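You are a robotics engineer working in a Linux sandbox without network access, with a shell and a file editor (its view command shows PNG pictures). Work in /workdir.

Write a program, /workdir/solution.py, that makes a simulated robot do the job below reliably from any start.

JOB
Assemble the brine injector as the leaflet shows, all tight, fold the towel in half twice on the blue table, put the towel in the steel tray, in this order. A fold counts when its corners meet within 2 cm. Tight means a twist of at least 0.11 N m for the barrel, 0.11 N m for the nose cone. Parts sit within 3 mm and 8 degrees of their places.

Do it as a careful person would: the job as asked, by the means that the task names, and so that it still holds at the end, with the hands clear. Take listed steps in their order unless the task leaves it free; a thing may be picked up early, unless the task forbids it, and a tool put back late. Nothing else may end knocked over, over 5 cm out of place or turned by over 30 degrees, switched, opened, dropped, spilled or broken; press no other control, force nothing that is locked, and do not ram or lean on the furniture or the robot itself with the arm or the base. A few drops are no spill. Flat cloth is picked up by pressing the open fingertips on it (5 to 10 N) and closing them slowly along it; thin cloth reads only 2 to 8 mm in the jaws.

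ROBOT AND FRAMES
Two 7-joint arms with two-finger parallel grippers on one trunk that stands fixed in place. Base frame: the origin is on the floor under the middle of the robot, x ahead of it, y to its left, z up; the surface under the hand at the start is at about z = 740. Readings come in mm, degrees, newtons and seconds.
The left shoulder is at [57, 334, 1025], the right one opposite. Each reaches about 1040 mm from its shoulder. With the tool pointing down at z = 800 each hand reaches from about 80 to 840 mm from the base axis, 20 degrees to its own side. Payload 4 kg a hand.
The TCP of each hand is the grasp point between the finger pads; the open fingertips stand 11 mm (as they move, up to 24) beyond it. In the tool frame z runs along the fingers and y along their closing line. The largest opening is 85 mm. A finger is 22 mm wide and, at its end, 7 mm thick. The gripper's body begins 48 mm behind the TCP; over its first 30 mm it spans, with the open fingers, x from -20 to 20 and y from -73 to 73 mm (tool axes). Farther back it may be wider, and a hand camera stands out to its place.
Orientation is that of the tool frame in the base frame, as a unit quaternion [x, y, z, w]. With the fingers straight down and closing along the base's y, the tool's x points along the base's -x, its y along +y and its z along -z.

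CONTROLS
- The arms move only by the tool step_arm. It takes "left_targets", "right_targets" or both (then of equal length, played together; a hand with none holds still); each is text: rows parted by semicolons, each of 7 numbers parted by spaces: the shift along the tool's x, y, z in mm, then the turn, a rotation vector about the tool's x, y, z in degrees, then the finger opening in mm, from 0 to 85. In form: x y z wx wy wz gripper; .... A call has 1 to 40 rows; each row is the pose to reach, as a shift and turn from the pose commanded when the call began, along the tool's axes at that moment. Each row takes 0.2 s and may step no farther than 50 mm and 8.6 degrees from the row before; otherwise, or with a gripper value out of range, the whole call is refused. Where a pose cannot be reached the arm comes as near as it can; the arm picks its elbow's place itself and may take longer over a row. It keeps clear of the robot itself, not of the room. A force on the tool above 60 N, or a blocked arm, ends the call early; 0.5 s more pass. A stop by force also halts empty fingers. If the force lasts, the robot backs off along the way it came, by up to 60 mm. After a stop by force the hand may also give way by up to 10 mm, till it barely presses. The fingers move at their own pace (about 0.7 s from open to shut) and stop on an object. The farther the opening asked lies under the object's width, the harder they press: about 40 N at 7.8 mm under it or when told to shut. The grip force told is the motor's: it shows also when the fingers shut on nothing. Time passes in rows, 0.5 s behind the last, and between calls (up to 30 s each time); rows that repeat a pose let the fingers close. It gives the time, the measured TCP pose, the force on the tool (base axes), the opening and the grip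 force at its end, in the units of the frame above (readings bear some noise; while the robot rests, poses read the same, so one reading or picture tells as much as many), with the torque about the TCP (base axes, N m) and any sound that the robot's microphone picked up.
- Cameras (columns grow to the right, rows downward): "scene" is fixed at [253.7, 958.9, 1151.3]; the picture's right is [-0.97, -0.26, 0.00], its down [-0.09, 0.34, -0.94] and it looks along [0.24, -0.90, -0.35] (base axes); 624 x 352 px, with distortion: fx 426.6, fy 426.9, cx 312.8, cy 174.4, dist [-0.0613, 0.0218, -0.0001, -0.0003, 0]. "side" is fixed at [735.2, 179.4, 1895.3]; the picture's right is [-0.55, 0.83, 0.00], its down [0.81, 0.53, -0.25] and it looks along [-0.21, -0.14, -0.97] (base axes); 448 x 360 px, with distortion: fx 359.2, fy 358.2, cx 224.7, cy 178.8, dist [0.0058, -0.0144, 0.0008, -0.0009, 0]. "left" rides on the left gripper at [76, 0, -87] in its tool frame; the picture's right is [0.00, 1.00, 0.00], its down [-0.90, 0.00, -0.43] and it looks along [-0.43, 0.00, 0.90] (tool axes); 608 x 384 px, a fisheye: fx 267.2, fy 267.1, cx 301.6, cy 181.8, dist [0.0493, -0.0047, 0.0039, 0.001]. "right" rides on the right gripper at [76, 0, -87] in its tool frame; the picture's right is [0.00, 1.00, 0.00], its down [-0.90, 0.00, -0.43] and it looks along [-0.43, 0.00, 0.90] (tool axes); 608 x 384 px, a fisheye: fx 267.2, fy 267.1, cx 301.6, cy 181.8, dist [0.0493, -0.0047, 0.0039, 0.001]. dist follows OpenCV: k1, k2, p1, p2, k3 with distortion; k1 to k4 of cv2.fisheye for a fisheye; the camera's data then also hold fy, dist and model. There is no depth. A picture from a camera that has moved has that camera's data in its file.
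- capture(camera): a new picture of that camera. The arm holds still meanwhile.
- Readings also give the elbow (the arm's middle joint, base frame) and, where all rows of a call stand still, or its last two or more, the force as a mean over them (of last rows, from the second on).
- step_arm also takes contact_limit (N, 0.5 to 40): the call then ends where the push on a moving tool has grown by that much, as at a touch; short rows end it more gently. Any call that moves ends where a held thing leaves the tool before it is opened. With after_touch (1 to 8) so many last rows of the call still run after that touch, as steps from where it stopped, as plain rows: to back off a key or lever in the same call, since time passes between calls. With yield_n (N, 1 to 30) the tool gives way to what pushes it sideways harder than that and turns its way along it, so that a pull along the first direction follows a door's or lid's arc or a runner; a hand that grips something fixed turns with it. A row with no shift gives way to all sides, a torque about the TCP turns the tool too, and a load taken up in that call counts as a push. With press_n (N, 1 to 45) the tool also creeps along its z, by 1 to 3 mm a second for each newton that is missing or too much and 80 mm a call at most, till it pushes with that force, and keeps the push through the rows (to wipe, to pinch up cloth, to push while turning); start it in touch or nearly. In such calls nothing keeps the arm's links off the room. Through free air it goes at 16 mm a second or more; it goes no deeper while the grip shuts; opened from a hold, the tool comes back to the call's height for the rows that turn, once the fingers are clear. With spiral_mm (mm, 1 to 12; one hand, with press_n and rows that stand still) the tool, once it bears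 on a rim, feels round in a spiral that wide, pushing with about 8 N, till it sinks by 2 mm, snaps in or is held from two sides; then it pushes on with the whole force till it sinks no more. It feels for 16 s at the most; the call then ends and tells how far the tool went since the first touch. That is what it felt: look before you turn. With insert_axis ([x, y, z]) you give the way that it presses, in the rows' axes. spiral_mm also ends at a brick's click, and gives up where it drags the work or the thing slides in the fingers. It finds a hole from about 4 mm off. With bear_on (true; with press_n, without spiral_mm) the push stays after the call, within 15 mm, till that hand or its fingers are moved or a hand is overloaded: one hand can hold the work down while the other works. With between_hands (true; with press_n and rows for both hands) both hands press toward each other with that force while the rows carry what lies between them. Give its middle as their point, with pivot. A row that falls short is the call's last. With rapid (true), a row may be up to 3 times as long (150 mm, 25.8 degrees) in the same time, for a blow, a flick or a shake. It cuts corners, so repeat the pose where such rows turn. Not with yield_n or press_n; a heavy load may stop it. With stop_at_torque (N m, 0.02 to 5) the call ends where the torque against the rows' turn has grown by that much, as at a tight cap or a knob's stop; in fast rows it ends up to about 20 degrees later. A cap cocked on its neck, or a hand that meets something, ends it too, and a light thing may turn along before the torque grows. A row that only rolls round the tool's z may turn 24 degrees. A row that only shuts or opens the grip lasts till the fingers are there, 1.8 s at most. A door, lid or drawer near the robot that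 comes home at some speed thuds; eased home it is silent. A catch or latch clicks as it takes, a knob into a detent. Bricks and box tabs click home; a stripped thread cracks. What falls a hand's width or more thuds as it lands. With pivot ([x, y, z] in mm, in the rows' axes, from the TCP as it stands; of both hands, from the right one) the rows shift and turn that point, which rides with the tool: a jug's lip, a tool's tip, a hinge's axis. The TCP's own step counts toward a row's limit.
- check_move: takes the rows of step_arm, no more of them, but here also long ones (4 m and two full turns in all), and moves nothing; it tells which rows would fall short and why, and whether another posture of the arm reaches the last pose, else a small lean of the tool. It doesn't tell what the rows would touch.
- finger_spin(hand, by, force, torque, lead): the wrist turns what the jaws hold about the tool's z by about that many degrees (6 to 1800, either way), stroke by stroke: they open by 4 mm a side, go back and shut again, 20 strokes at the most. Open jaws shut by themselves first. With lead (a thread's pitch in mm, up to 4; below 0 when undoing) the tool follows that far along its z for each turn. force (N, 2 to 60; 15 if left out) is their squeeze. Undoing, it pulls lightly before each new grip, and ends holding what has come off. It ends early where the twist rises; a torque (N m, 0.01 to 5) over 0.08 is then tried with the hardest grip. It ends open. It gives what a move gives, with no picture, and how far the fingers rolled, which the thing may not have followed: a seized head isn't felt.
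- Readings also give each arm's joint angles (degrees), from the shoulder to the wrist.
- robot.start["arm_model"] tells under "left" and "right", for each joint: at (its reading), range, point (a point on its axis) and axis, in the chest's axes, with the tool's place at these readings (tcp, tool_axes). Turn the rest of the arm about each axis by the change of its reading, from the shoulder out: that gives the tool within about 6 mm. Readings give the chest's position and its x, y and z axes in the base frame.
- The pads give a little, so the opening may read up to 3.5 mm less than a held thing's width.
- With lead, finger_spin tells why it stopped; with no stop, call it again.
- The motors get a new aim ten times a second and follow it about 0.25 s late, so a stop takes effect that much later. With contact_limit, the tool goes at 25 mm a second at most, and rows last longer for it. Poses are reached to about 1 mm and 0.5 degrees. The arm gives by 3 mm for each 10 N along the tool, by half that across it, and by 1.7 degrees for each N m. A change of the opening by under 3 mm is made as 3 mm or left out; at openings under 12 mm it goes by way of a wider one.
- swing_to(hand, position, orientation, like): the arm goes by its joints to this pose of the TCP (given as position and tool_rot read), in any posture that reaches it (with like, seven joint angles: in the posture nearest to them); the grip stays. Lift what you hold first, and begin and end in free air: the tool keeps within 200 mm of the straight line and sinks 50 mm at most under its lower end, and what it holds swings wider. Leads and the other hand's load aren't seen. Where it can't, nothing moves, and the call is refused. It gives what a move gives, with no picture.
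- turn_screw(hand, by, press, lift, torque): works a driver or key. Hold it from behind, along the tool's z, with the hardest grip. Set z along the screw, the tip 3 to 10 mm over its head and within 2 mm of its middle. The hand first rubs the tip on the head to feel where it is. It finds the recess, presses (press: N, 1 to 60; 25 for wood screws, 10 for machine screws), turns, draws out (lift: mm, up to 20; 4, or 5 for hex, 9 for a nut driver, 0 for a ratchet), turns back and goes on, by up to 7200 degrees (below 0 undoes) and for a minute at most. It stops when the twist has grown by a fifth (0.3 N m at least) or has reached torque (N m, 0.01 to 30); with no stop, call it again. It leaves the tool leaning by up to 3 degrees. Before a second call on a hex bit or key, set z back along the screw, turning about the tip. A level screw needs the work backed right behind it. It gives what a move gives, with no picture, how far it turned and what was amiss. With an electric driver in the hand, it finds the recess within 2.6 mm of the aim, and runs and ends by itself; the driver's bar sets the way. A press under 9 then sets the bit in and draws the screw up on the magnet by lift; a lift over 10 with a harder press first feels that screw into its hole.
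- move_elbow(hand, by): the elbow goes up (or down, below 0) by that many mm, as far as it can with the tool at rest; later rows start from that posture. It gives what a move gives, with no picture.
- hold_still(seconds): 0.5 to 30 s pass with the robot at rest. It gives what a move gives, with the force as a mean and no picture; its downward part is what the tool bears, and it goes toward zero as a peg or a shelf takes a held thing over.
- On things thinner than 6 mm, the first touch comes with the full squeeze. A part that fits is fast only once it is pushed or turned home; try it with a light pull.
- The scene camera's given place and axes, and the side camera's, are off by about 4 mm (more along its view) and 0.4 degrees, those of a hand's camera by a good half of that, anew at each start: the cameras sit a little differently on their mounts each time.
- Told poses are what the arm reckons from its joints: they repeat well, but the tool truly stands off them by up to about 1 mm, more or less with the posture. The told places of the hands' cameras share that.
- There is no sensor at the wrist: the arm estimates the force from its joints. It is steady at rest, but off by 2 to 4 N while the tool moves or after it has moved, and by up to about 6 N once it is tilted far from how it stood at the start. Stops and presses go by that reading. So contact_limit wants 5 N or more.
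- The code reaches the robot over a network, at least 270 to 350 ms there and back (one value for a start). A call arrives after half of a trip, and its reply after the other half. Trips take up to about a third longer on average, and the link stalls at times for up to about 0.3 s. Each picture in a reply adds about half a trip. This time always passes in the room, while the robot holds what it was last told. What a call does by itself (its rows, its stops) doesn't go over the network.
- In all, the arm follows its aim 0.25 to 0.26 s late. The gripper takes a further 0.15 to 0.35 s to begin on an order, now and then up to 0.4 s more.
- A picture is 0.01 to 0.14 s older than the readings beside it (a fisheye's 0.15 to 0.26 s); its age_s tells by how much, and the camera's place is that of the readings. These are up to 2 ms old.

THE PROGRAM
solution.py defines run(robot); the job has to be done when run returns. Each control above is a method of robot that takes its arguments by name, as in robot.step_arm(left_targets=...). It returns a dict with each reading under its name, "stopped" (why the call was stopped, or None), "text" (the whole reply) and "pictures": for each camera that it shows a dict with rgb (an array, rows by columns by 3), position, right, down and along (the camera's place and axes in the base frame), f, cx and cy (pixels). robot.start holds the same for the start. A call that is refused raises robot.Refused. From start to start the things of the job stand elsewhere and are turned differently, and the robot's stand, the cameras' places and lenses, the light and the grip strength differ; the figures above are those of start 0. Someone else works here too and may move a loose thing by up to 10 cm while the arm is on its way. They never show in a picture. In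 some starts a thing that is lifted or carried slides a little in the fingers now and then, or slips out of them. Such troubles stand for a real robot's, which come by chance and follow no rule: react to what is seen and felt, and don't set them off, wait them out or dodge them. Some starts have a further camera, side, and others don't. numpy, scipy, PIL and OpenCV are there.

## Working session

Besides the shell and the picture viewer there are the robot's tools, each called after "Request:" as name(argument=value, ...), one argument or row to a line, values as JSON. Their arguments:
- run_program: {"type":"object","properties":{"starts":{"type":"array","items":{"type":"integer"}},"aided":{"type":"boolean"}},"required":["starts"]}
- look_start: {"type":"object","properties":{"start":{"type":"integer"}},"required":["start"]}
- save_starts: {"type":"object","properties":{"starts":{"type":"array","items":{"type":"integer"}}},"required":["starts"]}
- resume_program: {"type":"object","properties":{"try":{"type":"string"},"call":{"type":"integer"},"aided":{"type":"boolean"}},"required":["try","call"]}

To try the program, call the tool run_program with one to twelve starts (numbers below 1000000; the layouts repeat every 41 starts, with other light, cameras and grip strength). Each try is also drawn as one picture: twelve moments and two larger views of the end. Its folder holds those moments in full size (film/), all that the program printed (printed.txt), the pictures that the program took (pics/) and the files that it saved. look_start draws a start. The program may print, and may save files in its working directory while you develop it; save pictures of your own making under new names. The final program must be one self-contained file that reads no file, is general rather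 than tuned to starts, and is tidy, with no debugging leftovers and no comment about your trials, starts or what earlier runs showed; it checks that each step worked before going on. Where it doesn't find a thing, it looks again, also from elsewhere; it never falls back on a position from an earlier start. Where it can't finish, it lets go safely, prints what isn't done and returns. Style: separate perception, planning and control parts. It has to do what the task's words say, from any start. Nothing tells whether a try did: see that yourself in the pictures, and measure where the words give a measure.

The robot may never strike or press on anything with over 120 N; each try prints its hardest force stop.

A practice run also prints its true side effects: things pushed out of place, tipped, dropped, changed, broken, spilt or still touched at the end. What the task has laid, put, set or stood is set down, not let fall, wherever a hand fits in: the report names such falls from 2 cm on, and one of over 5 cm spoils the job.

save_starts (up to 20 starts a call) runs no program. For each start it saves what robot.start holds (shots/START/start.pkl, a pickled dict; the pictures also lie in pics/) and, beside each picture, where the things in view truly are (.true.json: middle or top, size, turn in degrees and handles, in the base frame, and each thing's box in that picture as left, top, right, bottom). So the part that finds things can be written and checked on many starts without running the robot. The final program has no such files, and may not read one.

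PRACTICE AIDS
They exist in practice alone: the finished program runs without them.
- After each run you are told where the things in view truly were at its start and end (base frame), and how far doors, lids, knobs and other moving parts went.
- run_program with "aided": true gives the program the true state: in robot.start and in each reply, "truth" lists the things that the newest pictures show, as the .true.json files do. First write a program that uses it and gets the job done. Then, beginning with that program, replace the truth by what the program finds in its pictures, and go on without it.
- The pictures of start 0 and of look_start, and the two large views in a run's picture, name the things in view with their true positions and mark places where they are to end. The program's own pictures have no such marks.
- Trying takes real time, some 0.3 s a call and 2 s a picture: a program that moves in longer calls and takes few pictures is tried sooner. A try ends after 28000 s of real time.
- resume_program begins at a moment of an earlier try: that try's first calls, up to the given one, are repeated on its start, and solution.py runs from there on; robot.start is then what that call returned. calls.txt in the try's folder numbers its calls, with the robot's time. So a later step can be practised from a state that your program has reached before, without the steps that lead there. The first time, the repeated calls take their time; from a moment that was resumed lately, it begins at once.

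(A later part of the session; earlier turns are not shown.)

```bash
cd /workdir && cat src/g_towel.py
```

```text
# ---------------------------------------------------------------------------
# Perception: the towel
# ---------------------------------------------------------------------------

TOWEL, STRIPES = vec(350, 290), np.array([9, 8])
CELL = TOWEL / STRIPES


def squares_of(crossings, red_at):
    """The squares of the check, as indices of four crossings anticlockwise."""
    links = {i: [] for i in range(len(crossings))}
    for i, j in spatial.cKDTree(crossings).query_pairs(49):
        if norm(crossings[i] - crossings[j]) > 24 and red_at(np.linspace(crossings[i], crossings[j], 9)[None]).min() > 0.45:
            links[i].append(j)
            links[j].append(i)
    squares = []
    for a, near in links.items():
        for b, d in itertools.permutations(near, 2):
            for c in set(links[b]) & set(links[d]) - {a}:
                p, q, r, s = crossings[[a, b, c, d]]
                if np.cross(q - p, s - p)[2] > 0.8 * norm(q - p) * norm(s - p) and norm(p + r - q - s) < 9:
                    squares.append((a, b, c, d))
    return squares


def patches_of(squares):
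    """Group squares that share sides. Each patch gives its crossings' indices, and its squares, by complex place."""
    beside, patches = {square[:2]: square for square in squares}, []
    while beside:
        a, b = next(iter(beside))
        nodes, cells, sides = {0j: a, 1 + 0j: b}, set(), [(0j, 1 + 0j)]
        for p, q in sides:
            square = beside.pop((nodes[p], nodes[q]), ())
            places = (p, q, q + 1j * (q - p), p + 1j * (q - p))
            if square and all(nodes[place] == i if place in nodes else i not in nodes.values() for place, i in zip(places, square)):
                nodes.update(zip(places, square))
                cells.add(sum(places) / 4)
                for k in range(4):
                    beside.pop((square[k - 1], square[k]), None)
                    sides.append((places[k], places[k - 1]))
        patches.append((nodes, cells))
    return sorted(patches, key=lambda patch: -len(patch[1]))


class Weave:
    """A patch of the towel that lies open. Places count stripes from the patch's first, along the towel's length and width."""

    def __init__(self, outline, crossings, nodes, cells):
        self.points = crossings[list(nodes.values())]
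        places, cells = (np.array([(z.real, z.imag) for z in group]) for group in (nodes, cells))
        self.places, self.cells = places - places.min(0), cells - places.min(0)
        pitches = [np.percentile([norm(crossings[nodes[z + step]] - crossings[i]) for z, i in nodes.items() if z + step in nodes], 65)
                   for step in (1, 1j)]
        if np.argmax(pitches + 99 * (self.places.max(0) >= STRIPES[1])):
            self.places, self.cells = self.places[:, ::-1], self.cells[:, ::-1]
        self.last = self.places.max(0)
        self.hems = np.array([[self.hem_share(outline, axis, end) for end in (0, 1)] for axis in (0, 1)])

    def frame(self, place):
        """Rows: the point at a place, and the steps from there to the next stripes."""
        offsets = self.places - place
        weights = np.exp(-0.5 * (offsets ** 2).sum(1, keepdims=True) / 0.8) + 1e-3
        return np.linalg.lstsq(weights * np.pad(offsets, ((0, 0), (1, 0)), constant_values=1), weights * self.points, rcond=None)[0]

    def hem_share(self, outline, axis, end):
        """Along how much of its whole length the first or last stripe has the cloth's edge half a square beyond it."""
        frames = np.array([self.frame(place) for place in self.places[self.places[:, axis] == end * self.last[axis]]])
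        probes = frames[:, None, 0] + (2 * end - 1) * vec(0.28, 0.72, 1.0)[:, None] * frames[:, None, 1 + axis]
        cloth = outline.value("cloth", probes) > 0.5
        return (cloth[:, 0] & ~cloth[:, 1:].any(1) & outline.in_view(probes)[:, 1]).sum() / STRIPES[1 - axis]

    def strips(self, axis):
        """Each row of squares that runs along an axis, as its place across and its first and last stripe."""
        rows = [self.cells[self.cells[:, 1 - axis] == across, axis] for across in np.arange(0.5, self.last[1 - axis])]
        return [(across + 0.5, row.min() - 0.5, row.max() + 0.5) for across, row in enumerate(rows)]


class Outline:
    """The towel in one view, laid on the table's plane: its edge, run through anticlockwise, and its open patches."""

    STEP = 1.5

    def __init__(self, view, things, centre, reach=330.0):
        self.view, self.level = view, TABLE_Z + 2
        self.points, self.weaves, self.area = np.zeros((0, 3)), [], 0.0
        grid = np.stack(np.meshgrid(*[np.arange(-reach, reach, self.STEP)] * 2, [0], indexing="ij"), -1)[:, :, 0]
        grid += vec(*centre[:2], self.level)
        others = [body for name, body in things.items() if name not in ("table", "table top", "towel", "tray")]
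        self.open = np.float32(view.without(*others).open_to_view & ~view.silhouette(others, 1))
        self.top = things["table top"]
        stripes, white = self.value("stripe", grid), self.value("white", grid)
        before_tray = sample(np.float32(view.silhouette([things["tray"]], 5)), view.project(grid)) > 0
        cloth = np.where(before_tray, cv2.morphologyEx(stripes, cv2.MORPH_CLOSE, disc(18)),
                         cv2.GaussianBlur(self.value("cloth", grid), (0, 0), 1.0)) > 0.5
        cloth = cv2.morphologyEx(np.uint8(cloth & self.in_view(grid)), cv2.MORPH_OPEN, disc(2))
        count, labels = cv2.connectedComponents(cloth)
        striped = ndimage.sum(np.minimum(*(cv2.blur(layer, (17, 17)) for layer in (stripes, white))), labels, range(count))
        if count < 2 or striped[1:].max() < 150:
            return
        towel = labels == 1 + striped[1:].argmax()
        contour = max(cv2.findContours(np.uint8(towel), cv2.RETR_EXTERNAL, cv2.CHAIN_APPROX_NONE)[0], key=len)
        self.area = cv2.contourArea(contour) * self.STEP ** 2
        self.trace(grid[contour[:, 0, 1], contour[:, 0, 0]])
        blurred = cv2.GaussianBlur(stripes, (0, 0), 3.2)
        crossings = grid[ndimage.binary_dilation(towel, disc(3)) & (blurred == ndimage.maximum_filter(blurred, 11)) & (blurred > 0.45)]
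        patches = patches_of(squares_of(crossings, functools.partial(self.value, "stripe")))
        self.weaves = [Weave(self, crossings, *patch) for patch in patches[:3]]

    def value(self, colour, points):
        return sample(self.view.likeness(colour), self.view.project(points))

    def in_view(self, points):
        on_top = (np.abs(self.top.pose.inverse() @ points) < TABLE_TOP.vertices.max(0) - [5, 5, -99]).all(-1)
        return on_top & (sample(self.open, self.view.project(points)) > 0.9)

    def trace(self, ring):
        """Lay evenly spaced points on the edge of the cloth."""
        ring = ring[::-1] if np.cross(ring, np.roll(ring, -1, 0))[:, 2].sum() < 0 else ring
        for settle in (True, False):
            ring = ndimage.gaussian_filter1d(ring, 1.5, axis=0, mode="wrap")
            run = np.append(0, np.cumsum(np.linalg.norm(np.roll(ring, -1, 0) - ring, axis=1)))
            ring = np.stack([np.interp(np.arange(0, run[-1], self.STEP), run, np.append(k, k[0])) for k in ring.T], 1)
            self.normals = np.cross(units(ndimage.gaussian_filter1d(ring, 3, axis=0, order=1, mode="wrap")), Z)
            if settle:
                inside = self.value("cloth", ring[:, None] + self.normals[:, None] * np.linspace(-3.5, 3.5, 15)[:, None])
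                ring = ring + self.normals * (7.5 * inside.mean(1) - 3.75)[:, None]
        self.points = ring
        self.free = self.in_view(ring[:, None] + 7 * self.normals[:, None])[:, 0]

    def corners(self):
        """Bends of the edge that may be the towel's own corners, best first: (likeness, point, inward direction)."""
        local, middle, found = lattice(*[np.arange(4.0, 38, 2)] * 2), self.points.mean(0), []
        patterns = np.exp(-0.5 * (np.abs(local - lattice(*[(17, 20, 23)] * 2)[:, None]).min(-1) / 4.5) ** 2)
        patterns, reach = units(patterns - patterns.mean(1, keepdims=True)), np.linalg.norm(self.points - middle, axis=1).max()
        for i in np.flatnonzero(self.free)[::2]:
            sides = self.points[(i + np.outer((1, -1), range(4, 22))) % len(self.points)]
            ways, (first, second) = units(sides[:, 9:].mean(1) - sides[:, :9].mean(1)), sides.mean(1)
            if np.cross(*ways)[2] > 0.7:
                vertex = first + ways[0] * np.cross(second - first, ways[1])[2] / np.cross(*ways)[2]
                red = self.value("stripe", (vertex + local @ ways)[None])[0]
                likeness = (patterns @ unit(red - red.mean())).max() + 1.2 * (norm(self.points[i] - middle) / reach - 1)
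                found.append((likeness - norm(vertex - self.points[i]) / 40, self.points[i], unit(ways.sum(0))))
        found.sort(key=lambda corner: -corner[0])
        return [corner for k, corner in enumerate(found) if all(norm(corner[1] - better[1]) > 25 for better in found[:k])]

    def rectangle(self):
        """The rectangle that fits best: its pose (x along it), its length and width, and the outline's share on it."""
        yaw = np.angle(((self.normals[:, 0] + 1j * self.normals[:, 1]) ** 4).sum(), deg=True) / 4
        ways = np.array([heading(yaw + 90 * i) for i in range(4)])
        reaches = np.array([np.median(self.points[np.argsort(self.normals @ way)[-len(self.points) // 7:]] @ way) for way in ways])
        sizes, middle = reaches[:2] + reaches[2:], (reaches[:2] - reaches[2:]) / 2 @ ways[:2]
        share = (np.abs((self.points @ ways.T - reaches).max(1)) < 10).mean()
        return on_table(*middle[:2], yaw + 90 * sizes.argmax()), sizes.max(), sizes.min(), share

    def shows_fold(self, spine, depth):
        """Whether this is the outline of a towel that is neatly folded to these sizes."""
        _, length, width, share = self.rectangle()
        return np.abs(np.sort((spine, depth)) + 7 - (width, length)).max() < 14 and share > 0.8

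    def lies_in(self, tray):
        return (np.abs(tray.pose.inverse() @ self.points) < TRAY.vertices.max(0) + 3).all(1).mean() > 0.97

    def body(self, height):
        (x, y), sizes, yaw = cv2.minAreaRect(np.float32(self.points[:, :2]))
        return Body(Shape(Box(vec(*sizes, 0) / -2, vec(*sizes, 2 * height) / 2)), on_table(x, y, yaw))

    def likeness_near(self, point, view):
        """How well a later view agrees with this one round a point (1 at best), or None where it shows too little."""
        spots = vec(*point[:2], self.level) + lattice(*[np.arange(-51, 52, 3.0)] * 2, [0])[None]
        seen = self.in_view(spots) & (sample(np.float32(view.open_to_view), view.project(spots)) > 0.9)
        if seen.sum() < 150:
            return None

        def pattern(view, spots):
            layers = np.array([sample(view.likeness(colour), view.project(spots))[seen] for colour in ("stripe", "cloth")])
            return unit((layers - layers.mean(1, keepdims=True)).ravel())

        before = pattern(self.view, spots)
        return max(before @ pattern(view, spots + shift) for shift in lattice(*[(-6, -3, 0, 3, 6)] * 2, [0]))
```

```bash
cd /workdir && cat src/i_control.py src/j_scout.py
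```

```text
# ---------------------------------------------------------------------------
# Control: moves and pictures
# ---------------------------------------------------------------------------

class Trouble(Exception):
    """A step did not go as planned; it may be tried again."""


class Blocked(Trouble):
    """A move was not begun, for want of a way."""


class Bump(Trouble):
    """An arm met something on its way."""


class Slip(Trouble):
    """What a hand held has left it."""


class Failure(Exception):
    """The job can't go on."""


class Rig:
    """The robot, with its two arms and what is known of the things round it."""

    def __init__(self, robot):
        self.robot, self.reply = robot, robot.start
        self.left, self.right = self.arms = Arm(robot.start, "left"), Arm(robot.start, "right")
        self.things = {"table": TABLE}
        self.planner = Planner(self.arms, self.things)
        self.table_colours, self.clicks = {}, 0
        self.chance = np.random.default_rng(0)

    def call(self, control, goals=(), **arguments):
        """Use one of the robot's controls. Returns why it was stopped, or None."""
        try:
            self.reply = getattr(self.robot, control)(**arguments)
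        except self.robot.Refused as refusal:
            raise Blocked(f"{control} was refused: {refusal}") from None
        self.clicks += bool(re.search("heard:.*(click|snap)", self.reply["text"]))
        for arm in self.arms:
            arm.read(self.reply)
            aim = goals[arm].towards(arm.pose, 0.4) if arm in goals else arm.aim
            arm.aim = arm.pose if self.reply["stopped"] or max(aim.gap(arm.pose)) > 1.2 else aim
        for arm in self.arms:
            if arm.load and (arm.width < 2 or "left the tool" in str(self.reply["stopped"])):
                arm.load = None
                raise Slip(f"the {arm.name} hand lost what it held")
        return self.reply["stopped"]

    def view(self, arm, picture):
        view = View(picture, self.table_colours.get(arm.name))
        self.table_colours.setdefault(arm.name, view.table_colour)
        view.pose = view.pose @ arm.mount
        view.hiding = [Body(hand_shape(a.width), a.pose) for a in self.arms]
        return view

    def look(self, arm):
        return self.view(arm, self.robot.capture(camera=arm.name)["pictures"][arm.name])

    @contextlib.contextmanager
    def avoiding(self, body):
        """Keep the arms out of a room whose contents are not known yet."""
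        self.things["unknown"] = body
        try:
            yield
        finally:
            del self.things["unknown"]

    @staticmethod
    def rows(arm, track):
        steps = [(arm.aim.inverse() @ pose, opening) for pose, opening in track]
        return "; ".join(" ".join(f"{value:.2f}" for value in (*step.p, *rotvec(step.R), opening)) for step, opening in steps)

    def play(self, tracks, **options):
        """Run rows of (pose, opening), given for each arm that moves. Returns why they were stopped, or None."""
        for first in range(0, len(next(iter(tracks.values()))), 40):
            targets, goals = {}, {}
            for arm, track in tracks.items():
                targets[arm.name + "_targets"] = self.rows(arm, track[first:first + 40])
                goals[arm], arm.opening = track[first:first + 40][-1]
            stopped = self.call("step_arm", goals, **targets, **options)
            if stopped:
                return stopped
        return None

    def in_reach(self, tracks):
        targets = {arm.name + "_targets": self.rows(arm, track[::-math.ceil(len(track) / 40)][::-1]) for arm, track in tracks.items()}
        try:
            text = self.robot.check_move(**targets)["text"]
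        except self.robot.Refused:
            return False
        return "every row is in reach" in text and "fall short" not in text

    def glide(self, ways, openings):
        """Run each arm through its rows of (pose, joints), if they are in reach; tells whether it was done."""
        tracks = {arm: [(pose, openings.get(arm, arm.opening) if i > len(way) - 4 else arm.opening)
                        for i, (pose, _) in enumerate(way + way[-1:])] for arm, way in ways.items()}
        if not self.in_reach(tracks):
            return False
        stopped = self.play(tracks)
        if stopped:
            raise Bump(f"an arm was stopped on its way: {stopped}")
        return all(max(arm.pose.gap(way[-1][0])) < 5 for arm, way in ways.items())

    def follow(self, paths, step=35.0, rest=1, **options):
        """Move each arm on straight lines through the poses of its path, all in the same time."""
        paths = {arm: [arm.aim, *path] for arm, path in paths.items()}
        counts = paces(paths.values(), step, 7.5)
        return self.play({arm: [(pose, arm.opening) for pose in through(path, counts) + path[-1:] * rest]
                          for arm, path in paths.items()}, **options)

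    def line(self, arm, *path, **options):
        return self.follow({arm: path}, **options)

    def feel(self, arm, goal, step=1.5, limit=6.0):
        """Move slowly towards the goal; tells whether something was touched on the way."""
        return bool(self.line(arm, goal, step=step, rest=0, contact_limit=limit)) or norm(goal.p - arm.pose.p) > 2.5

    def creep(self, arm, goal, slow=8.0):
        """The same over a longer way, only the last of it slowly."""
        return self.feel(arm, goal.shifted(slow * unit(arm.pose.p - goal.p)), 5, 8) or self.feel(arm, goal)

    def set_opening(self, arm, opening, pace=85.0):
        count = max(1, math.ceil(abs(opening - arm.width) / pace))
        self.play({arm: [(arm.aim, value) for value in np.linspace(min(arm.width, 85), opening, count + 1)[1:]]})

    def travel(self, arm, goal, opening):
        """Go through free air to a (pose, joints), round whatever is known to stand in the way; tells whether it was done."""
        for detour in (0, 0, 1, 2.5):
            stops, before = self.planner.route(arm, *goal, detour), arm.pose
            if stops is None:
                return False
            rows = self.planner.rows_for(arm, stops)
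            if rows and self.glide({arm: rows}, {arm: opening}):
                return True
            if arm.pose is before and self.swing(arm, stops):
                if abs(opening - arm.opening) > 2:
                    self.set_opening(arm, opening)
                return True
        return False

    def swing(self, arm, stops):
        """Go by the joints through these stops; tells whether the robot took them all."""
        for pose, joints in stops:
            try:
                if max(arm.pose.gap(pose)) > 0.3 and self.call(
                        "swing_to", {arm: pose}, hand=arm.name, position=pose.p.tolist(), like=joints.tolist(),
                        orientation=Rotation.from_matrix(pose.R).as_quat().tolist()):
                    raise Bump(f"the {arm.name} arm was stopped on its way: {self.reply['stopped']}")
            except Blocked:
                return False
        return True

    def travel_both(self, goals, openings):
        """Take both arms to their (pose, joints), at once or in an order that leaves each a way; tells whether it was done."""
        rows = self.planner.rows_for_both(goals)
        if rows and self.glide(rows, openings):
            return True

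        def leeway(arm):
            return apart(arm.bulk(*zip(goals[arm]), 85), self.other(arm).claimed()[None])[0]

        for first, second in itertools.permutations(sorted(self.arms, key=leeway, reverse=True)):
            with first.imagined(*goals[first]):
                possible = self.planner.route(second, *goals[second])
            if possible and all(self.travel(arm, goals[arm], openings.get(arm, arm.opening)) for arm in (first, second)):
                return True
        return False

    def other(self, arm):
        return self.right if arm is self.left else self.left

    def choices(self, arm, poses, costs=0.0):
        """The cheapest few of these poses as (pose, joints), wherever the other arm is now."""
        return Planner([arm], self.things).choices(arm, poses, costs)

    def lead(self, arm, goals, opening, places, ahead=(), stay=False):
        """Take an arm to the first of these (pose, joints) that it gets to, and the other to one of its places.

        The places, poses with their costs, keep clear of the stops ahead too. With stay it moves only if it has to."""
        other = self.other(arm)
        for goal in goals:
            with arm.imagined(*goal, ahead):
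                free = stay and apart(arm.claimed()[None], other.claimed()[None])[0] > 25
            if free and self.travel(arm, goal, opening):
                return
            with arm.imagined(*goal, ahead):
                spots = self.planner.choices(other, *places, 25)
            if any(self.travel_both({arm: goal, other: spot}, {arm: opening}) for spot in spots):
                return
        raise Blocked(f"the {arm.name} arm has no way to where it is needed")

    def aside(self, arm, spot):
        """Places for an idle arm, out of the way to a spot and out of its picture."""
        side, yaw = arm.kinematics.outward, bearing(-arm.pose.R[:, 0] + arm.pose.R[:, 2])
        places = lattice((-90, -170, -260), (350, 420, 500), (1060, 1110), range(-90, 91, 30))
        x, y = np.clip(spot[0], 420, 560), side * np.clip(side * spot[1], -330, 200)
        poses = [Pose(vec(x + dx, y + side * dy, z), down(yaw + dyaw)) for dx, dy, z, dyaw in places]
        return poses, np.abs(places - places[3]).sum(1) / 150

    def let_go(self):
        """Lower whatever is still held till it bears on something, open the fingers and raise them."""
        for arm in self.arms:
            with contextlib.suppress(Trouble):
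                if arm.opening == 0 and arm.width > 0.9:
                    self.feel(arm, arm.pose.shifted((TABLE_Z + 25 - arm.pose.p[2]) * Z), 4)
                    arm.load = None
                    self.set_opening(arm, min(arm.width + 12, 85), 4)
                if arm.pose.p[2] < TABLE_Z + 280:
                    drawn_back = arm.pose @ Pose(-45 * Z)
                    self.line(arm, drawn_back, drawn_back.shifted(60 * Z), step=5, contact_limit=10)


# ---------------------------------------------------------------------------
# Control: looking for things
# ---------------------------------------------------------------------------

class Scout:
    """Finds the things with the hands' cameras."""

    SEARCH_ORDER = (CAP, CONE, PISTON, COLLAR, GUARD, NEEDLE, PLUNGER, NOZZLE, BARREL, SPRING)

    def __init__(self, rig):
        self.rig, self.things = rig, rig.things
        self.doubted = []

    def overview(self):
        """Find the large things from high up; returns the views."""
        rig = self.rig
        views = [rig.view(arm, rig.robot.start["pictures"][arm.name]) for arm in rig.arms]
        table, _ = locate_table(views)

        def over(y):
            places = lattice((-30, -80, -130, -200), (160, 180, 200), (-20, -30))
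            return [Pose(table.p + (dx, y, 325), down(yaw, pitch)) for dx, yaw, pitch in places], np.arange(len(places)) / 12

        for left, right in ((330, -170), (130, -370), (450, -20)):
            with rig.avoiding(Body(Shape(Box((0, -600, 0), (340, 500, 265))), table)):
                rig.lead(rig.left, rig.choices(rig.left, *over(left)), 85, over(right))
            views += [rig.look(arm) for arm in rig.arms]
            for i, arm in enumerate(rig.arms if len(views) == 4 else ()):
                arm.mount = camera_mount(views[i::2], arm.width)
                for view in views[i::2]:
                    view.pose = view.pose @ arm.mount
            found = find_furniture(views)
            missing = [name for name, (_, score) in found.items() if score < 0.45]
            if not missing:
                self.things.update({name: body for name, (body, _) in found.items()})
                return views
        raise Failure(f"the {missing[0]} is not to be found")

    def survey(self):
        """Find everything that the job needs."""
        rig, things = self.rig, self.things
        far = self.overview()
        table, middle = things["table top"].pose, things["stand"].pose @ vec(-10, 0, 35)
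        with rig.avoiding(Body(Shape(Box((-340, -130, 0), (300, 615, 135))), table)):
            views = [self.look_down(table @ vec(x, 360, 0), 300) for x in (20, -130, -270)]
            for yaw in (230, 130):
                places = lattice((240, 265, 290), yaw + vec(-15, 0, 15), (-15, 0, 15))
                poses = [viewpoint(middle, distance, down(*angles)) for distance, *angles in places]
                views.append(self.look_from(rig.left, poses, places[:, 0] / 40))
        stand, _ = refine(things["stand"], views[-2:], (5, 5, 1.5, 0, 0, 2), reaches=(5, 3, 2, 1.5))
        things["stand"] = stand.at(stand.pose.shifted((TABLE_Z - stand.pose.p[2]) * Z))
        things["towel"] = find_towel(views + far[2:], things) or self.hunt_towel()
        for part in self.SEARCH_ORDER:
            body, score = search(part, views + far[2:3], things, self.doubt)
            if score > 0.7 * part.least_score:
                things[part.name] = body
        for part in self.SEARCH_ORDER:
            if part.name not in things:
                self.hunt(part, things["board"].middle)
        self.note_pegs(things[PLUNGER.name].middle - things["board"].middle)

    def note_pegs(self, way):
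        """The board's holders; it looks the same from both ends, but the plunger's lies this way."""
        pose = self.things["board"].pose
        self.things["pegs"] = Body(BOARD_PEGS, pose @ Pose(np.zeros(3), turn(Z, 180 * (pose.R[:, 0] @ way < 0))))

    def mind_board(self, view):
        """Look for the board anew if this view shows the bare table where it was."""
        pixels = view.project(self.things["board"].pose @ frame_points((-145, -50), (145, 50), 10, 12)[None])
        bare = sample(view.likeness("blue"), pixels)[(sample(np.float32(view.open_to_view), pixels) > 0.9) & view.shows(pixels)]
        if (bare > 0.7).sum() > max(4, len(bare) / 5):
            with contextlib.suppress(Failure):
                self.find_again("board", find_board)
                self.note_pegs(self.things["pegs"].pose.R[:, 0])
            return False
        return True

    def look_from(self, arm, poses, costs, opening=85):
        rig = self.rig
        rig.lead(arm, rig.choices(arm, poses, costs), opening, rig.aside(rig.other(arm), poses[costs.argmin()].p), stay=True)
        return rig.look(arm)

    def look_down(self, spot, distance):
        """A view from above of the table round a spot."""
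        places = lattice(distance + vec(0, 40, 80), (120, 150, 180, 210, 240), range(-50, 11, 10))
        poses = [viewpoint(vec(*spot[:2], TABLE_Z), far, down(*angles), 14) for far, *angles in places]
        costs = np.abs(places - (distance, 180, -10)) @ (1 / vec(60, 30, 20))
        return self.look_from(self.rig.left if spot[1] > -60 else self.rig.right, poses, costs)

    def close_look(self, arm, part, other_pose):
        """A near and open view of a part, that makes a good pair with one from another pose of the hand."""
        body = self.things[part.name]
        places = lattice((170, 210, 260), range(0, 360, 20), (0, -20, 20, -40, -60))
        poses = [viewpoint(body.middle, distance, down(*angles), 4) for distance, *angles in places]
        points = body.pose @ body.shape.samples(15)
        screens = [other for other in self.rig.planner.obstacles(part.name, "table", "board", "pegs")
                   if other.distance(body.middle[None])[0] < 120]
        costs = [6 * unseen(points[::max(1, len(points) // 12)], pose, screens) + other_pose.gap(pose)[1] / 60
                 + abs(angle_between(pose @ CAMERA.p - body.middle, other_pose @ CAMERA.p - body.middle) - 45) / 12 for pose in poses]
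        facing = np.abs(units(np.array([pose @ CAMERA.p for pose in poses]) - body.middle) @ body.axis)
        costs += places[:, 0] / 40 + 20 * self.doubt(body) * self.rig.chance.random(len(poses))
        return self.look_from(arm, poses, costs + 12 * (part.bore > 0) * shortfall(facing, 0.9), max(arm.opening, 25))

    def doubt(self, body):
        """What it counts against a match that closer looks there have shown no such part."""
        return 0.12 * sum(other.shape is body.shape and norm(other.middle - body.middle) < 20 for other in self.doubted)

    def confirm(self, part, views):
        """Set a part's pose by these views, the newest last; if they don't show it there, look for it. Tells which."""
        known = self.things[part.name]
        body, score = recognise(part, views, known.middle, self.things, 12)
        if body and not part.sheer:
            score = min(score, 1.3 * match([Evidence(views[-1], part, self.things)], body, (1.5,)))
        if body and score > part.least_score * max(1 - 2 * self.doubt(known), 0.5):
            self.things[part.name] = part.at(matched(part, known.pose, body.pose))
            return self.mind_board(views[-1])
        self.doubted.append(self.things.pop(part.name))
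        self.mind_board(views[-1])
        self.hunt(part, known.middle)
        return False

    def reconsider(self, part, arm):
        """Look again at a part that can't be got at where it seems to be; in the end, look for it elsewhere."""
        self.doubted.append(self.things[part.name])
        with contextlib.suppress(Blocked):
            if self.doubt(self.doubted[-1]) < 0.3:
                first = self.close_look(arm, part, arm.pose)
                self.confirm(part, [first, self.close_look(arm, part, arm.pose)])
                return
        del self.things[part.name]
        self.hunt(part, self.things["board"].middle)

    def round_of_views(self, spot, distance):
        """Views of the table, of a spot first and then of all the rest, the nearest first."""
        spots = self.things["table top"].pose @ lattice((-230, -20, 190), (-470, -160, 150, 460), [0])
        for place in [spot, *sorted(spots, key=lambda place: norm(place - spot))]:
            try:
                view = self.look_down(place, distance)
            except Trouble:
                continue
            yield view

    def hunt(self, part, spot):
        """Look for a part that is not where it was."""
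        def doubt(body):
            return self.doubt(body) + np.clip((norm((body.middle - spot)[:2]) - 120) / 1500, 0, 0.15)

        best, views = (None, 0.0), []
        for view in self.round_of_views(spot, 290):
            views = [*views[-1:], view]
            best = max(best, search(part, views, self.things, doubt), key=lambda found: found[1])
            if best[1] > part.least_score + 0.05:
                break
        if best[1] < 0.5 * part.least_score:
            raise Failure(f"the {part.name} is not to be found")
        self.things[part.name] = best[0]

    def hunt_towel(self):
        for view in self.round_of_views(self.things["table top"].pose @ vec(-200, 0, 0), 400):
            towel = find_towel([view], self.things)
            if towel:
                return towel
        raise Failure("the towel is not to be found")

    def find_again(self, name, finder):
        """Look where one of the large loose things is now."""
        for view in self.round_of_views(self.things[name].middle, 380):
            body, score = finder([view.without(self.things["leaflet"], self.things["stand"])])
            if score > 0.55:
                self.things[name] = body
                return
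        raise Failure(f"the {name} is not to be found")
```

```bash
cd /workdir && cat src/k_assembly.py src/c_things.py
```

```text
# ---------------------------------------------------------------------------
# Control: the injector
# ---------------------------------------------------------------------------

class Assembly:
    """Builds the injector part by part. The left hand works; the right one lends its camera."""

    HOVER = 9.0  # over its mouth, where a held part is looked at
    TORQUE, LEAD = 0.2, 1.5

    def __init__(self, rig, scout):
        self.rig, self.scout, self.things = rig, scout, rig.things
        self.hand, self.helper = rig.arms
        self.loose = list(PARTS)

    def run(self):
        for part in PARTS:
            if level_under(self.things[part.name].middle, self.things) > TABLE_Z + 11:
                self.persist(part, "aside")
        for part in PARTS:
            self.persist(part, "seat")
            self.loose.remove(part)

    def persist(self, part, aim):
        """Move things till this part has been put on its seat, or aside."""
        for _ in range(14):
            try:
                step = self.approach(part, aim == "seat")
                self.carry_out(step)
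                if (step.part, step.kind) == (part, aim):
                    return
            except Trouble as trouble:
                if any(arm.load for arm in self.rig.arms):
                    raise
                print(f"At the {part.name}: {trouble}")
                if isinstance(trouble, Bump):
                    self.rig.let_go()
        raise Failure(f"the {part.name} could not be fitted")

    def reach(self, arm, stop, opening, ahead):
        """Go to a (pose, joints); the helper gives way where it has to, its camera still turned to the stand."""
        poses, costs = self.rig.aside(self.rig.other(arm), stop[0].p)
        if arm is self.hand:
            places = lattice((-60, -120), (-300, -380, -460), (210, 280), (-75, -90, -105, -120))
            poses = [Pose(self.things["stand"].pose.p + place[:3], down(place[3], -65)) for place in places] + poses
            costs = np.append(np.abs(places - places[1]).sum(1) / 150, costs + 5)
        self.rig.lead(arm, [stop], opening, (poses, costs), ahead, stay=True)

    def next_step(self, part, final):
        for missing in self.loose:
            if missing.name not in self.things:
                self.scout.hunt(missing, self.hand.pose.p)
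        for arm in self.rig.arms:
            step = plan_step(self.rig.planner, arm, part, self.loose, final and arm is self.hand)
            if step:
                return step
        self.scout.reconsider(part, self.hand)
        raise Trouble(f"no hand can get at the {part.name}")

    def approach(self, part, final):
        """Plan the next step, and bring the hand in front of what it is to move, as just seen."""
        near_views = {}
        for attempt in range(6):
            step = self.next_step(part, final)
            threaded = threaded_by(step.part, step.pick.part, self.things["stand"]) > 5
            if step.part not in near_views and not threaded:
                near_views[step.part] = self.scout.close_look(step.arm, step.part, step.pick.back)
            self.reach(step.arm, step.pick.stops[1], step.pick.opening, step.pick.stops)
            if threaded:
                return step
            if not self.scout.confirm(step.part, [near_views[step.part], self.rig.look(step.arm)]):
                del near_views[step.part]
                continue
            planned, step.pick.part = step.pick.part, matched(step.part, step.pick.part, self.things[step.part.name].pose)
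            middles = [pose @ step.part.shape.middle for pose in (planned, step.pick.part)]
            if norm(middles[1] - middles[0]) < 3.5 + attempt / 2 and planned.gap(step.pick.part)[1] < 7 + 3 * attempt:
                return step
        raise Trouble(f"the {part.name} does not stay in its place")

    def carry_out(self, step):
        if step.kind == "push":
            return self.push_along(step)
        self.take(step)
        try:
            return self.fit(step.part, step.place) if step.kind == "seat" else self.set_down(step, step.place)
        except Trouble:
            if step.arm.load:
                rest = self.access_now(step.arm, step.pick.hold, rest_station(self.rig.planner, step.arm, step.part))
                self.set_down(step, rest or step.pick)
            raise

    def push_along(self, step):
        rig, arm, shift = self.rig, step.arm, step.place.part.p - step.pick.part.p
        if rig.creep(arm, step.pick.tool) and norm(arm.pose.p - step.pick.tool.p) > 3:
            rig.line(arm, step.pick.back, step=10)
            raise Trouble(f"the fingers did not get behind the {step.part.name}")
        rig.feel(arm, arm.pose.shifted(shift + 4 * unit(shift)), 2.5, 12)
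        self.things[step.part.name] = step.part.at(step.place.part)
        clear = arm.pose.shifted(-3 * unit(shift))
        rig.line(arm, clear, clear.shifted(step.place.lift * Z), step=10)

    def take(self, step):
        rig, arm, pick = self.rig, step.arm, step.pick
        if norm(arm.pose.p - pick.back.p) > 2:
            rig.line(arm, pick.back, rest=0)
        if not rig.creep(arm, pick.tool) or norm(arm.pose.p - pick.tool.p) < 3:
            rig.set_opening(arm, 0)
            if -4 < arm.width - pick.hold.width < 3:
                del self.things[step.part.name]
                arm.load = step.part.at(pick.hold.tool.inverse())
                rig.line(arm, arm.pose.shifted(pick.lift * Z), step=8, rest=0)
                return
        self.release(arm, pick)
        raise Trouble(f"the hand got no hold of the {step.part.name}")

    def release(self, arm, access):
        arm.load = None
        self.rig.set_opening(arm, access.opening, 4)
        self.rig.line(arm, arm.pose @ Pose(-access.hold.backoff * Z), step=10)

    def set_down(self, step, place):
        self.reach(step.arm, place.stops[2], 0, place.stops)
        self.rig.creep(step.arm, place.tool.shifted(-5 * Z), 12)
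        self.things[step.part.name] = step.part.at(place.part)
        self.release(step.arm, place)

    @staticmethod
    def access_now(arm, hold, station):
        """The access to a station with the hold that the hand truly has, or None."""
        accesses, _ = plan_transfer([dataclasses.replace(hold, tool=arm.load.pose.inverse())], [station])
        return accesses and accesses[0]

    def watch_places(self, part, place, variety):
        """Poses from which the helper sees a part enter, as square to the working hand's view as can be."""
        held = place.part.shifted((part.depth + self.HOVER) * Z)
        tool = held @ place.hold.tool
        places = lattice((235, 275, 320), range(-165, -14, 15), (-85, -72, -60, -45))
        poses = [viewpoint(held.p, distance, down(*angles), 15) for distance, *angles in places]
        points = held.p + np.concatenate([5 * Lathe.CIRCLE[::12] + level * Z for level in (-18, -9, 0, 5)])
        screens = [Body(hand_shape(place.hold.width), tool), self.things["stand"], self.things["leaflet"]]
        own = unit((tool @ CAMERA.p - held.p) * [1, 1, 0])
        costs = [8 * unseen(points, pose, screens) + 5 * (unit((pose.p - held.p) * [1, 1, 0]) @ own) ** 2 for pose in poses]
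        return poses, costs + places @ vec(1 / 50, 0, 1 / 30) + variety * self.rig.chance.random(len(poses))

    def stand_views(self, part, pose):
        return StandViews([self.rig.look(arm) for arm in self.rig.arms], self.things, part, pose)

    def fit(self, part, place):
        """Put the held part on its seat and make it fast."""
        rig, hand, clicks = self.rig, self.hand, self.rig.clicks
        for attempt in range(4 - 2 * part.sheer):
            rig.lead(hand, place.stops[2:], 0, self.watch_places(part, place, attempt), place.stops)
            seat = seat_pose(part, self.things["stand"])
            with contextlib.suppress(Slip):
                mouth = self.line_up(part, place)
                if mouth is None:
                    place = self.access_now(hand, place.hold, seat_station(rig.planner, hand, part))
                    if place is None:
                        raise Trouble(f"the {part.name} has slid too far in the fingers")
                    continue
                seat = mouth.shifted((part.seat - part.entry) * Z)
                if not self.insert(part, mouth):
                    continue
                if part.joint == "push":
                    self.press(clicks)
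            break
        else:
            raise Trouble(f"the {part.name} does not go on")
        slipped = hand.load is None
        self.release(hand, place)
        if part.joint == "loose" or (slipped and rig.clicks == clicks):
            self.check(part, seat)
        if part.joint == "screw":
            self.screw(part, seat)
        if part.joint == "push" and rig.clicks == clicks:
            self.press_down(part, seat, clicks)
        if part.joint != "loose":
            body, support = self.stand_views(part, seat).seated(seat)
            self.things[part.name] = part.at(body.pose if support > 0.3 else seat)

    def bring(self, pose, step, limit=6.0):
        """Move the held part to a pose; tells whether something was touched on the way."""
        return self.rig.feel(self.hand, pose @ self.hand.load.pose.inverse(), step, limit)

    def held_pose(self):
        return self.hand.pose @ self.hand.load.pose

    def line_up(self, part, place):
        """Bring the held part close over what takes it. Returns the pose in which it enters, or None if it has slid."""
        hand, mouth = self.hand, place.part.shifted(part.depth * Z)
        for _ in range(3):
            if self.bring(mouth.shifted(self.HOVER * Z), 5, 8):
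                self.rig.line(hand, hand.pose.shifted(self.HOVER * Z))
            seen = self.stand_views(part, self.held_pose())
            held = seen.held(self.held_pose(), hand.pose)
            hand.load, mouth = part.at(hand.pose.inverse() @ held.pose), Pose(seen.mouth(), mouth.R)
            if max(place.hold.tool.gap(hand.load.pose.inverse())) > 5:
                return None
            if norm((mouth.p - held.pose.p)[:2]) < 2.5 and mouth.gap(held.pose)[1] < 2.5:
                break
        return mouth

    def insert(self, part, mouth):
        """Lower the held part through its mouth on to its seat; tells whether it got there. If not, it is lifted out."""
        home = mouth.p[2] - part.depth + (9 if part.slide else 4.5)
        legs = [(5.5, 1.5), (2.5, 1.5), (-5, 1), (17 - part.depth, 4), (-part.depth - 10 * (not part.slide), 1.2)]
        while legs and mouth:
            goal, step = mouth.shifted(legs[0][0] * Z), legs[0][1]
            if goal.p[2] > self.held_pose().p[2] - 1 or not self.bring(goal, step, 5.5 + step / 2):
                del legs[0]
            elif self.held_pose().p[2] < home:
                break
            else:
                rim, mouth = mouth, self.feel_for_way(part, mouth)
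        if self.held_pose().p[2] < home:
            return True
        self.rig.line(self.hand, self.hand.pose.shifted(((mouth or rim).p[2] + self.HOVER - self.held_pose().p[2]) * Z), step=5)
        return False

    def feel_for_way(self, part, mouth):
        """Get the held part past where it has caught. Returns the mouth as it was felt, or None."""
        rig, hand, caught = self.rig, self.hand, self.held_pose().p[2]
        if not part.probes:
            rig.play({hand: [(hand.aim, 0)] * 2}, press_n=8, spiral_mm=3.5, insert_axis=(-hand.pose.R[2]).tolist())
            return Pose(vec(*self.held_pose().p[:2], mouth.p[2]), mouth.R) if self.held_pose().p[2] < caught - 2 else None
        for probe in part.probes:
            tried = mouth.shifted(self.things["stand"].pose.R @ vec(*probe, 0))
            tool = tried.shifted((caught - mouth.p[2]) * Z) @ hand.load.pose.inverse()
            rig.line(hand, hand.aim.shifted(2.5 * Z), tool.shifted(2.5 * Z), step=3, rest=0)
            rig.feel(hand, tool.shifted(-7 * Z), 1.2)
            if self.held_pose().p[2] < caught - 3.5:
                return tried
        return None

    def press(self, clicks):
        """Press down ever harder till a click is heard, or the hand sinks without one."""
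        start = self.hand.pose.p[2]
        for stroke in (10, 4, 4, 4, 3):
            if self.rig.clicks > clicks or self.hand.pose.p[2] < start - 6:
                return
            self.rig.line(self.hand, self.hand.aim.shifted(-stroke * Z), step=1.2, rest=0, contact_limit=30)

    def press_down(self, part, seat, clicks):
        """Press a part home with the fingertips on it."""
        self.things[part.name] = part.at(seat)
        access = plan_press(self.rig.planner, self.hand, part, seat)
        if access:
            self.reach(self.hand, access.stops[2], access.hold.width, access.stops)
            self.rig.creep(self.hand, access.tool.shifted(-8 * Z), 18)
            self.press(clicks)
            self.rig.line(self.hand, access.over, step=8)
            self.rig.line(self.hand, access.over)
        if self.rig.clicks == clicks:
            self.check(part, seat)
            print(f"The {part.name} is on its seat, but it did not click")

    def screw(self, part, seat):
        """Take a part that sits on its thread from above, and turn it till it is tight."""
        rig, hand = self.rig, self.hand
        self.things[part.name] = part.at(seat.shifted(2 * Z))
        access, turned = plan_spin(rig.planner, hand, part, self.things[part.name].pose), 0.0
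        if access is None:
            raise Failure(f"the hand can't get over the {part.name}")
        rolls = [(access.tool @ Pose(np.zeros(3), turn(Z, roll)), access.joints[0]) for roll in range(0, 360, 45)]
        rig.lead(hand, access.stops[1:2], access.opening, self.watch_places(part, access, 0), rolls, stay=True)
        rig.creep(hand, access.tool)
        for _ in range(7):
            rolled, stopped = self.spin(max(900 - turned, 90), self.TORQUE)
            turned += rolled
            if stopped and turned < 300:
                self.spin(-turned - 120, 0.5)
                turned = 0.0
            elif rolled < 20 if stopped else turned > 860:
                break
        rig.line(hand, hand.pose.shifted(access.hold.backoff * Z).turned(from_rotvec(access.lean)), step=10)
        if not stopped or not turned:
            if part.either_way_up:
                part.ends_known, self.things[part.name] = True, part.at(upended(part, seat))
            raise Trouble(f"the thread of the {part.name} does not take")

    def spin(self, angle, torque):
        """Turn what lies between the fingers. Returns by how much, and whether the twist rose to this torque."""
        stopped = self.rig.call("finger_spin", hand=self.hand.name, by=angle, force=20, torque=torque, lead=math.copysign(self.LEAD, angle))
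        self.hand.opening, self.hand.aim = min(self.hand.width, 85), self.hand.pose
        return float(re.search(r"fingers rolled: -?([\d.]+)", self.rig.reply["text"])[1]), "twist" in str(stopped)

    def check(self, part, seat):
        """See that a part lies on its seat; in doubt, look again from nearer by."""
        self.things[part.name] = part.at(seat)
        for closer in (False, True):
            views = [self.scout.close_look(self.hand, part, self.hand.pose) if closer else self.rig.look(self.hand)]
            body, support = StandViews(views + [self.rig.look(self.helper)], self.things, part, seat).seated(seat)
            if support > 0.33 and body.pose.p[2] < seat.p[2] + (3 if part.joint == "loose" else 5):
                self.things[part.name] = part.at(body.pose)
                return
        self.things[part.name] = part.at(body.pose)
        if support <= 0.33:
            del self.things[part.name]
        raise Trouble(f"the {part.name} is not on its seat")


# ---------------------------------------------------------------------------
# The hand and the things of the job. Parts are given upright, as assembled, with z = 0 at their lower end.
# ---------------------------------------------------------------------------

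TABLE_Z = 740.0
CAMERA = Pose(vec(76, 0, -87), turn(Y, -25.73) @ turn(Z, 90))


def fingertip(opening):
    """How far the fingertips stand beyond the TCP."""
    return math.sqrt(57.15 ** 2 - (opening / 2 - 5.4) ** 2) - 32.5


def hand_shape(opening):
    """The parts of a hand that can hide things from a camera."""
    half, tip = opening / 2, fingertip(opening)
    sides = [box for s in (-1, 1) for box in (
        Box((-11.5, s * half, tip - 38), (11.5, s * (half + 7.5), tip + 0.5)),
        Box((-9.5, s * half, tip - 38), (9.5, s * (half + 13), tip - 6)),
        Box((-19, s * half, tip - 62), (19, s * (half + 34), tip - 35)))]
    return Shape(*sides, Box((-20, -45, -100), (20, 45, -47)), Lathe((45, -310), (40, -100)),
                 Box((62, -20, -118), (100, 20, -92)))


def on_table(x, y, yaw=0.0):
    return Pose(vec(x, y, TABLE_Z), turn(Z, yaw))


TABLE = Body(Shape(Box((-1500, -1500, -200), (1500, 1500, 0))), on_table(0, 0))
TABLE_TOP = Shape(Box((-350, -625, -1), (350, 625, 0)))
PLATE = Shape(Box((-70, -55, 0), (40, 55, 12)))
FORKS = Shape(*(Box((8.6 * i, 22 * j, 12), (16.1 * i, 42 * j, 82.5)) for i in (-1, 1) for j in (-1, 1)),
              *(Box((-8.6, 29 * j, 12), (8.6, 42 * j, 22)) for j in (-1, 1)), Lathe((3.2, 12), (3.2, 20), at=(-52, 0)))
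STAND = Shape(*PLATE.pieces, *FORKS.pieces)
BOARD = Shape(Box((-155, -60, 0), (155, 60, 10)))
BOARD_PEGS = Shape(*(Lathe((2.8, 10), (2.8, top), at=at) for at, top in (((0, -33), 19), ((0, 33), 31), ((-60, 33), 23))),
                   *(Box((125 + 9 * s, -28, 10), (125 + 14 * s, 28, 18)) for s in (-1, 1)))
TRAY = Shape(Box((-127, -107, 0), (127, 107, 4)), *(Box((123 * s, -107, 0), (127 * s, 107, 25)) for s in (-1, 1)),
             *(Box((-127, 103 * s, 0), (127, 107 * s, 25)) for s in (-1, 1)))
LEAFLET_LEAN = turn(Y, -63)
LEAFLET = Shape(Box((0, -212, -4), (298, 212, 2)))


@dataclasses.dataclass(frozen=True)
class Grip:
    """A stretch along a part's z that the pads may hold."""

    low: float
    high: float
    width: float
    azimuths: tuple = (0,)  # of the closing line, from the part's y
    wing: float = 0.0  # how far out along the part's y it lies
    cost: float = 0.0


@dataclasses.dataclass(eq=False)
class Part:
    name: str
    colour: str
    pieces: tuple
    grips: tuple
    seat: float  # height of its lower end over the table, once assembled
    entry: float  # the same, where it first meets what takes it
    bearer: str  # the thing that takes it
    joint: str = "loose"  # or "push", "screw"
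    place: float = 0.0  # along the stand's x
    slide: float = 0.0  # the last of its way, where no hand fits in
    bore: float = 0.0  # radius of a blind hole in the lower end
    either_way_up: bool = False  # as far as can be seen
    ends_known: bool = False  # set once it has been felt which end of such a part is which
    probes: tuple = ()  # where to try it, along the stand's x and y, if it catches; others feel round in a spiral
    wings: bool = False  # it has a side, along its y, that has to line up with the forks
    holder: tuple = ()  # where the drying board has a holder for it
    least_score: float = 0.42  # of a match that counts as seeing it
    sheer: bool = False  # one sees through it, so that a single view says little

    def __post_init__(self):
        self.shape = Shape(*self.pieces)
        self.depth = self.entry - self.seat - self.slide

    def at(self, pose, play=(0,) * 6, frame=None):
        return Body(self.shape, pose, play, frame, self.colour)


PLUNGER = Part("plunger", "black", (Box((-8, -28, 0), (8, 28, 16)), Lathe((4, 16), (4, 119), colour="steel")),
               (Grip(70, 119, 8, tuple(range(0, 360, 30))),), 12, 83, "stand", wings=True, holder=(125, 0), least_score=0.27,
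               probes=tuple((0, side * shift) for shift in (0.9, 1.8, 2.7) for side in (-1, 1)))
COLLAR = Part("dose collar", "purple", (Lathe((10.5, 0), (10.5, 14)),),
              (Grip(0, 14, 21),), 28, 131, "plunger", slide=26, either_way_up=True)
SPRING = Part("return spring", "steel", (Lathe((6.3, 0), (6.3, 28)),),
              (Grip(0, 28, 13.5),), 42, 131, "plunger", slide=5, either_way_up=True, least_score=0.3, sheer=True,
              probes=tuple(reach * heading(angle)[:2] for reach in (1.6, 3) for angle in (90, 270, 30, 210, 150, 330)))
CAP = Part("winged cap", "red", (Lathe((18, 0), (18, 7)), Lathe((13.3, 7), (13.3, 15)),
                                 Box((-7.5, 18, 0), (7.5, 40, 15)), Box((-7.5, -18, 0), (7.5, -40, 15))),
           (Grip(0, 7, 36, (60, 90, 120, 240, 270, 300)), *(Grip(0, 15, 15, (90, 270), wing, 4) for wing in (31, -31)),
            Grip(0, 15, 80, (0, 180), cost=12)), 70, 131, "plunger", wings=True)
PISTON = Part("piston", "yellow", (Lathe((13, 0), (13, 16.5), (10, 19)),),
              (Grip(0, 16.5, 26),), 119, 131, "plunger", "push", bore=4)
BARREL = Part("barrel", "steel", (Lathe((16.5, 0), (16.5, 80)),),
              (Grip(0, 80, 33),), 77, 138, "piston", "screw", either_way_up=True, least_score=0.18)
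CONE = Part("nose cone", "green", (Lathe((20.5, 0), (20.5, 15.5), (4.5, 23)), Lathe((3.6, 23), (3.6, 32))),
            (Grip(0, 15.5, 41),), 145, 157, "barrel", "screw")
NEEDLE = Part("needle", "brass", (Lathe((7, 0), (7, 17.5), (3, 20)), Lathe((1.9, 20), (1.9, 62), colour="steel")),
              (Grip(0, 17.5, 14),), 168, 177, "nose cone", "push", holder=(60, -33))
GUARD = Part("needle guard", "orange", (Lathe((7, 0), (7, 51.5), (6, 53)),),
             (Grip(0, 51.5, 14),), 183, 231, "needle", "push", bore=4)
NOZZLE = Part("wide nozzle", "black", (Lathe((7.5, 0), (7.5, 20)), Lathe((3.5, 20), (3.5, 40))),
              (Grip(0, 20, 15), Grip(23, 40, 7, cost=4)), 12, 20, "stand", "push", place=-52)
PARTS = (PLUNGER, COLLAR, SPRING, CAP, PISTON, BARREL, CONE, NEEDLE, GUARD, NOZZLE)
PART_NAMED = {part.name: part for part in PARTS}
```

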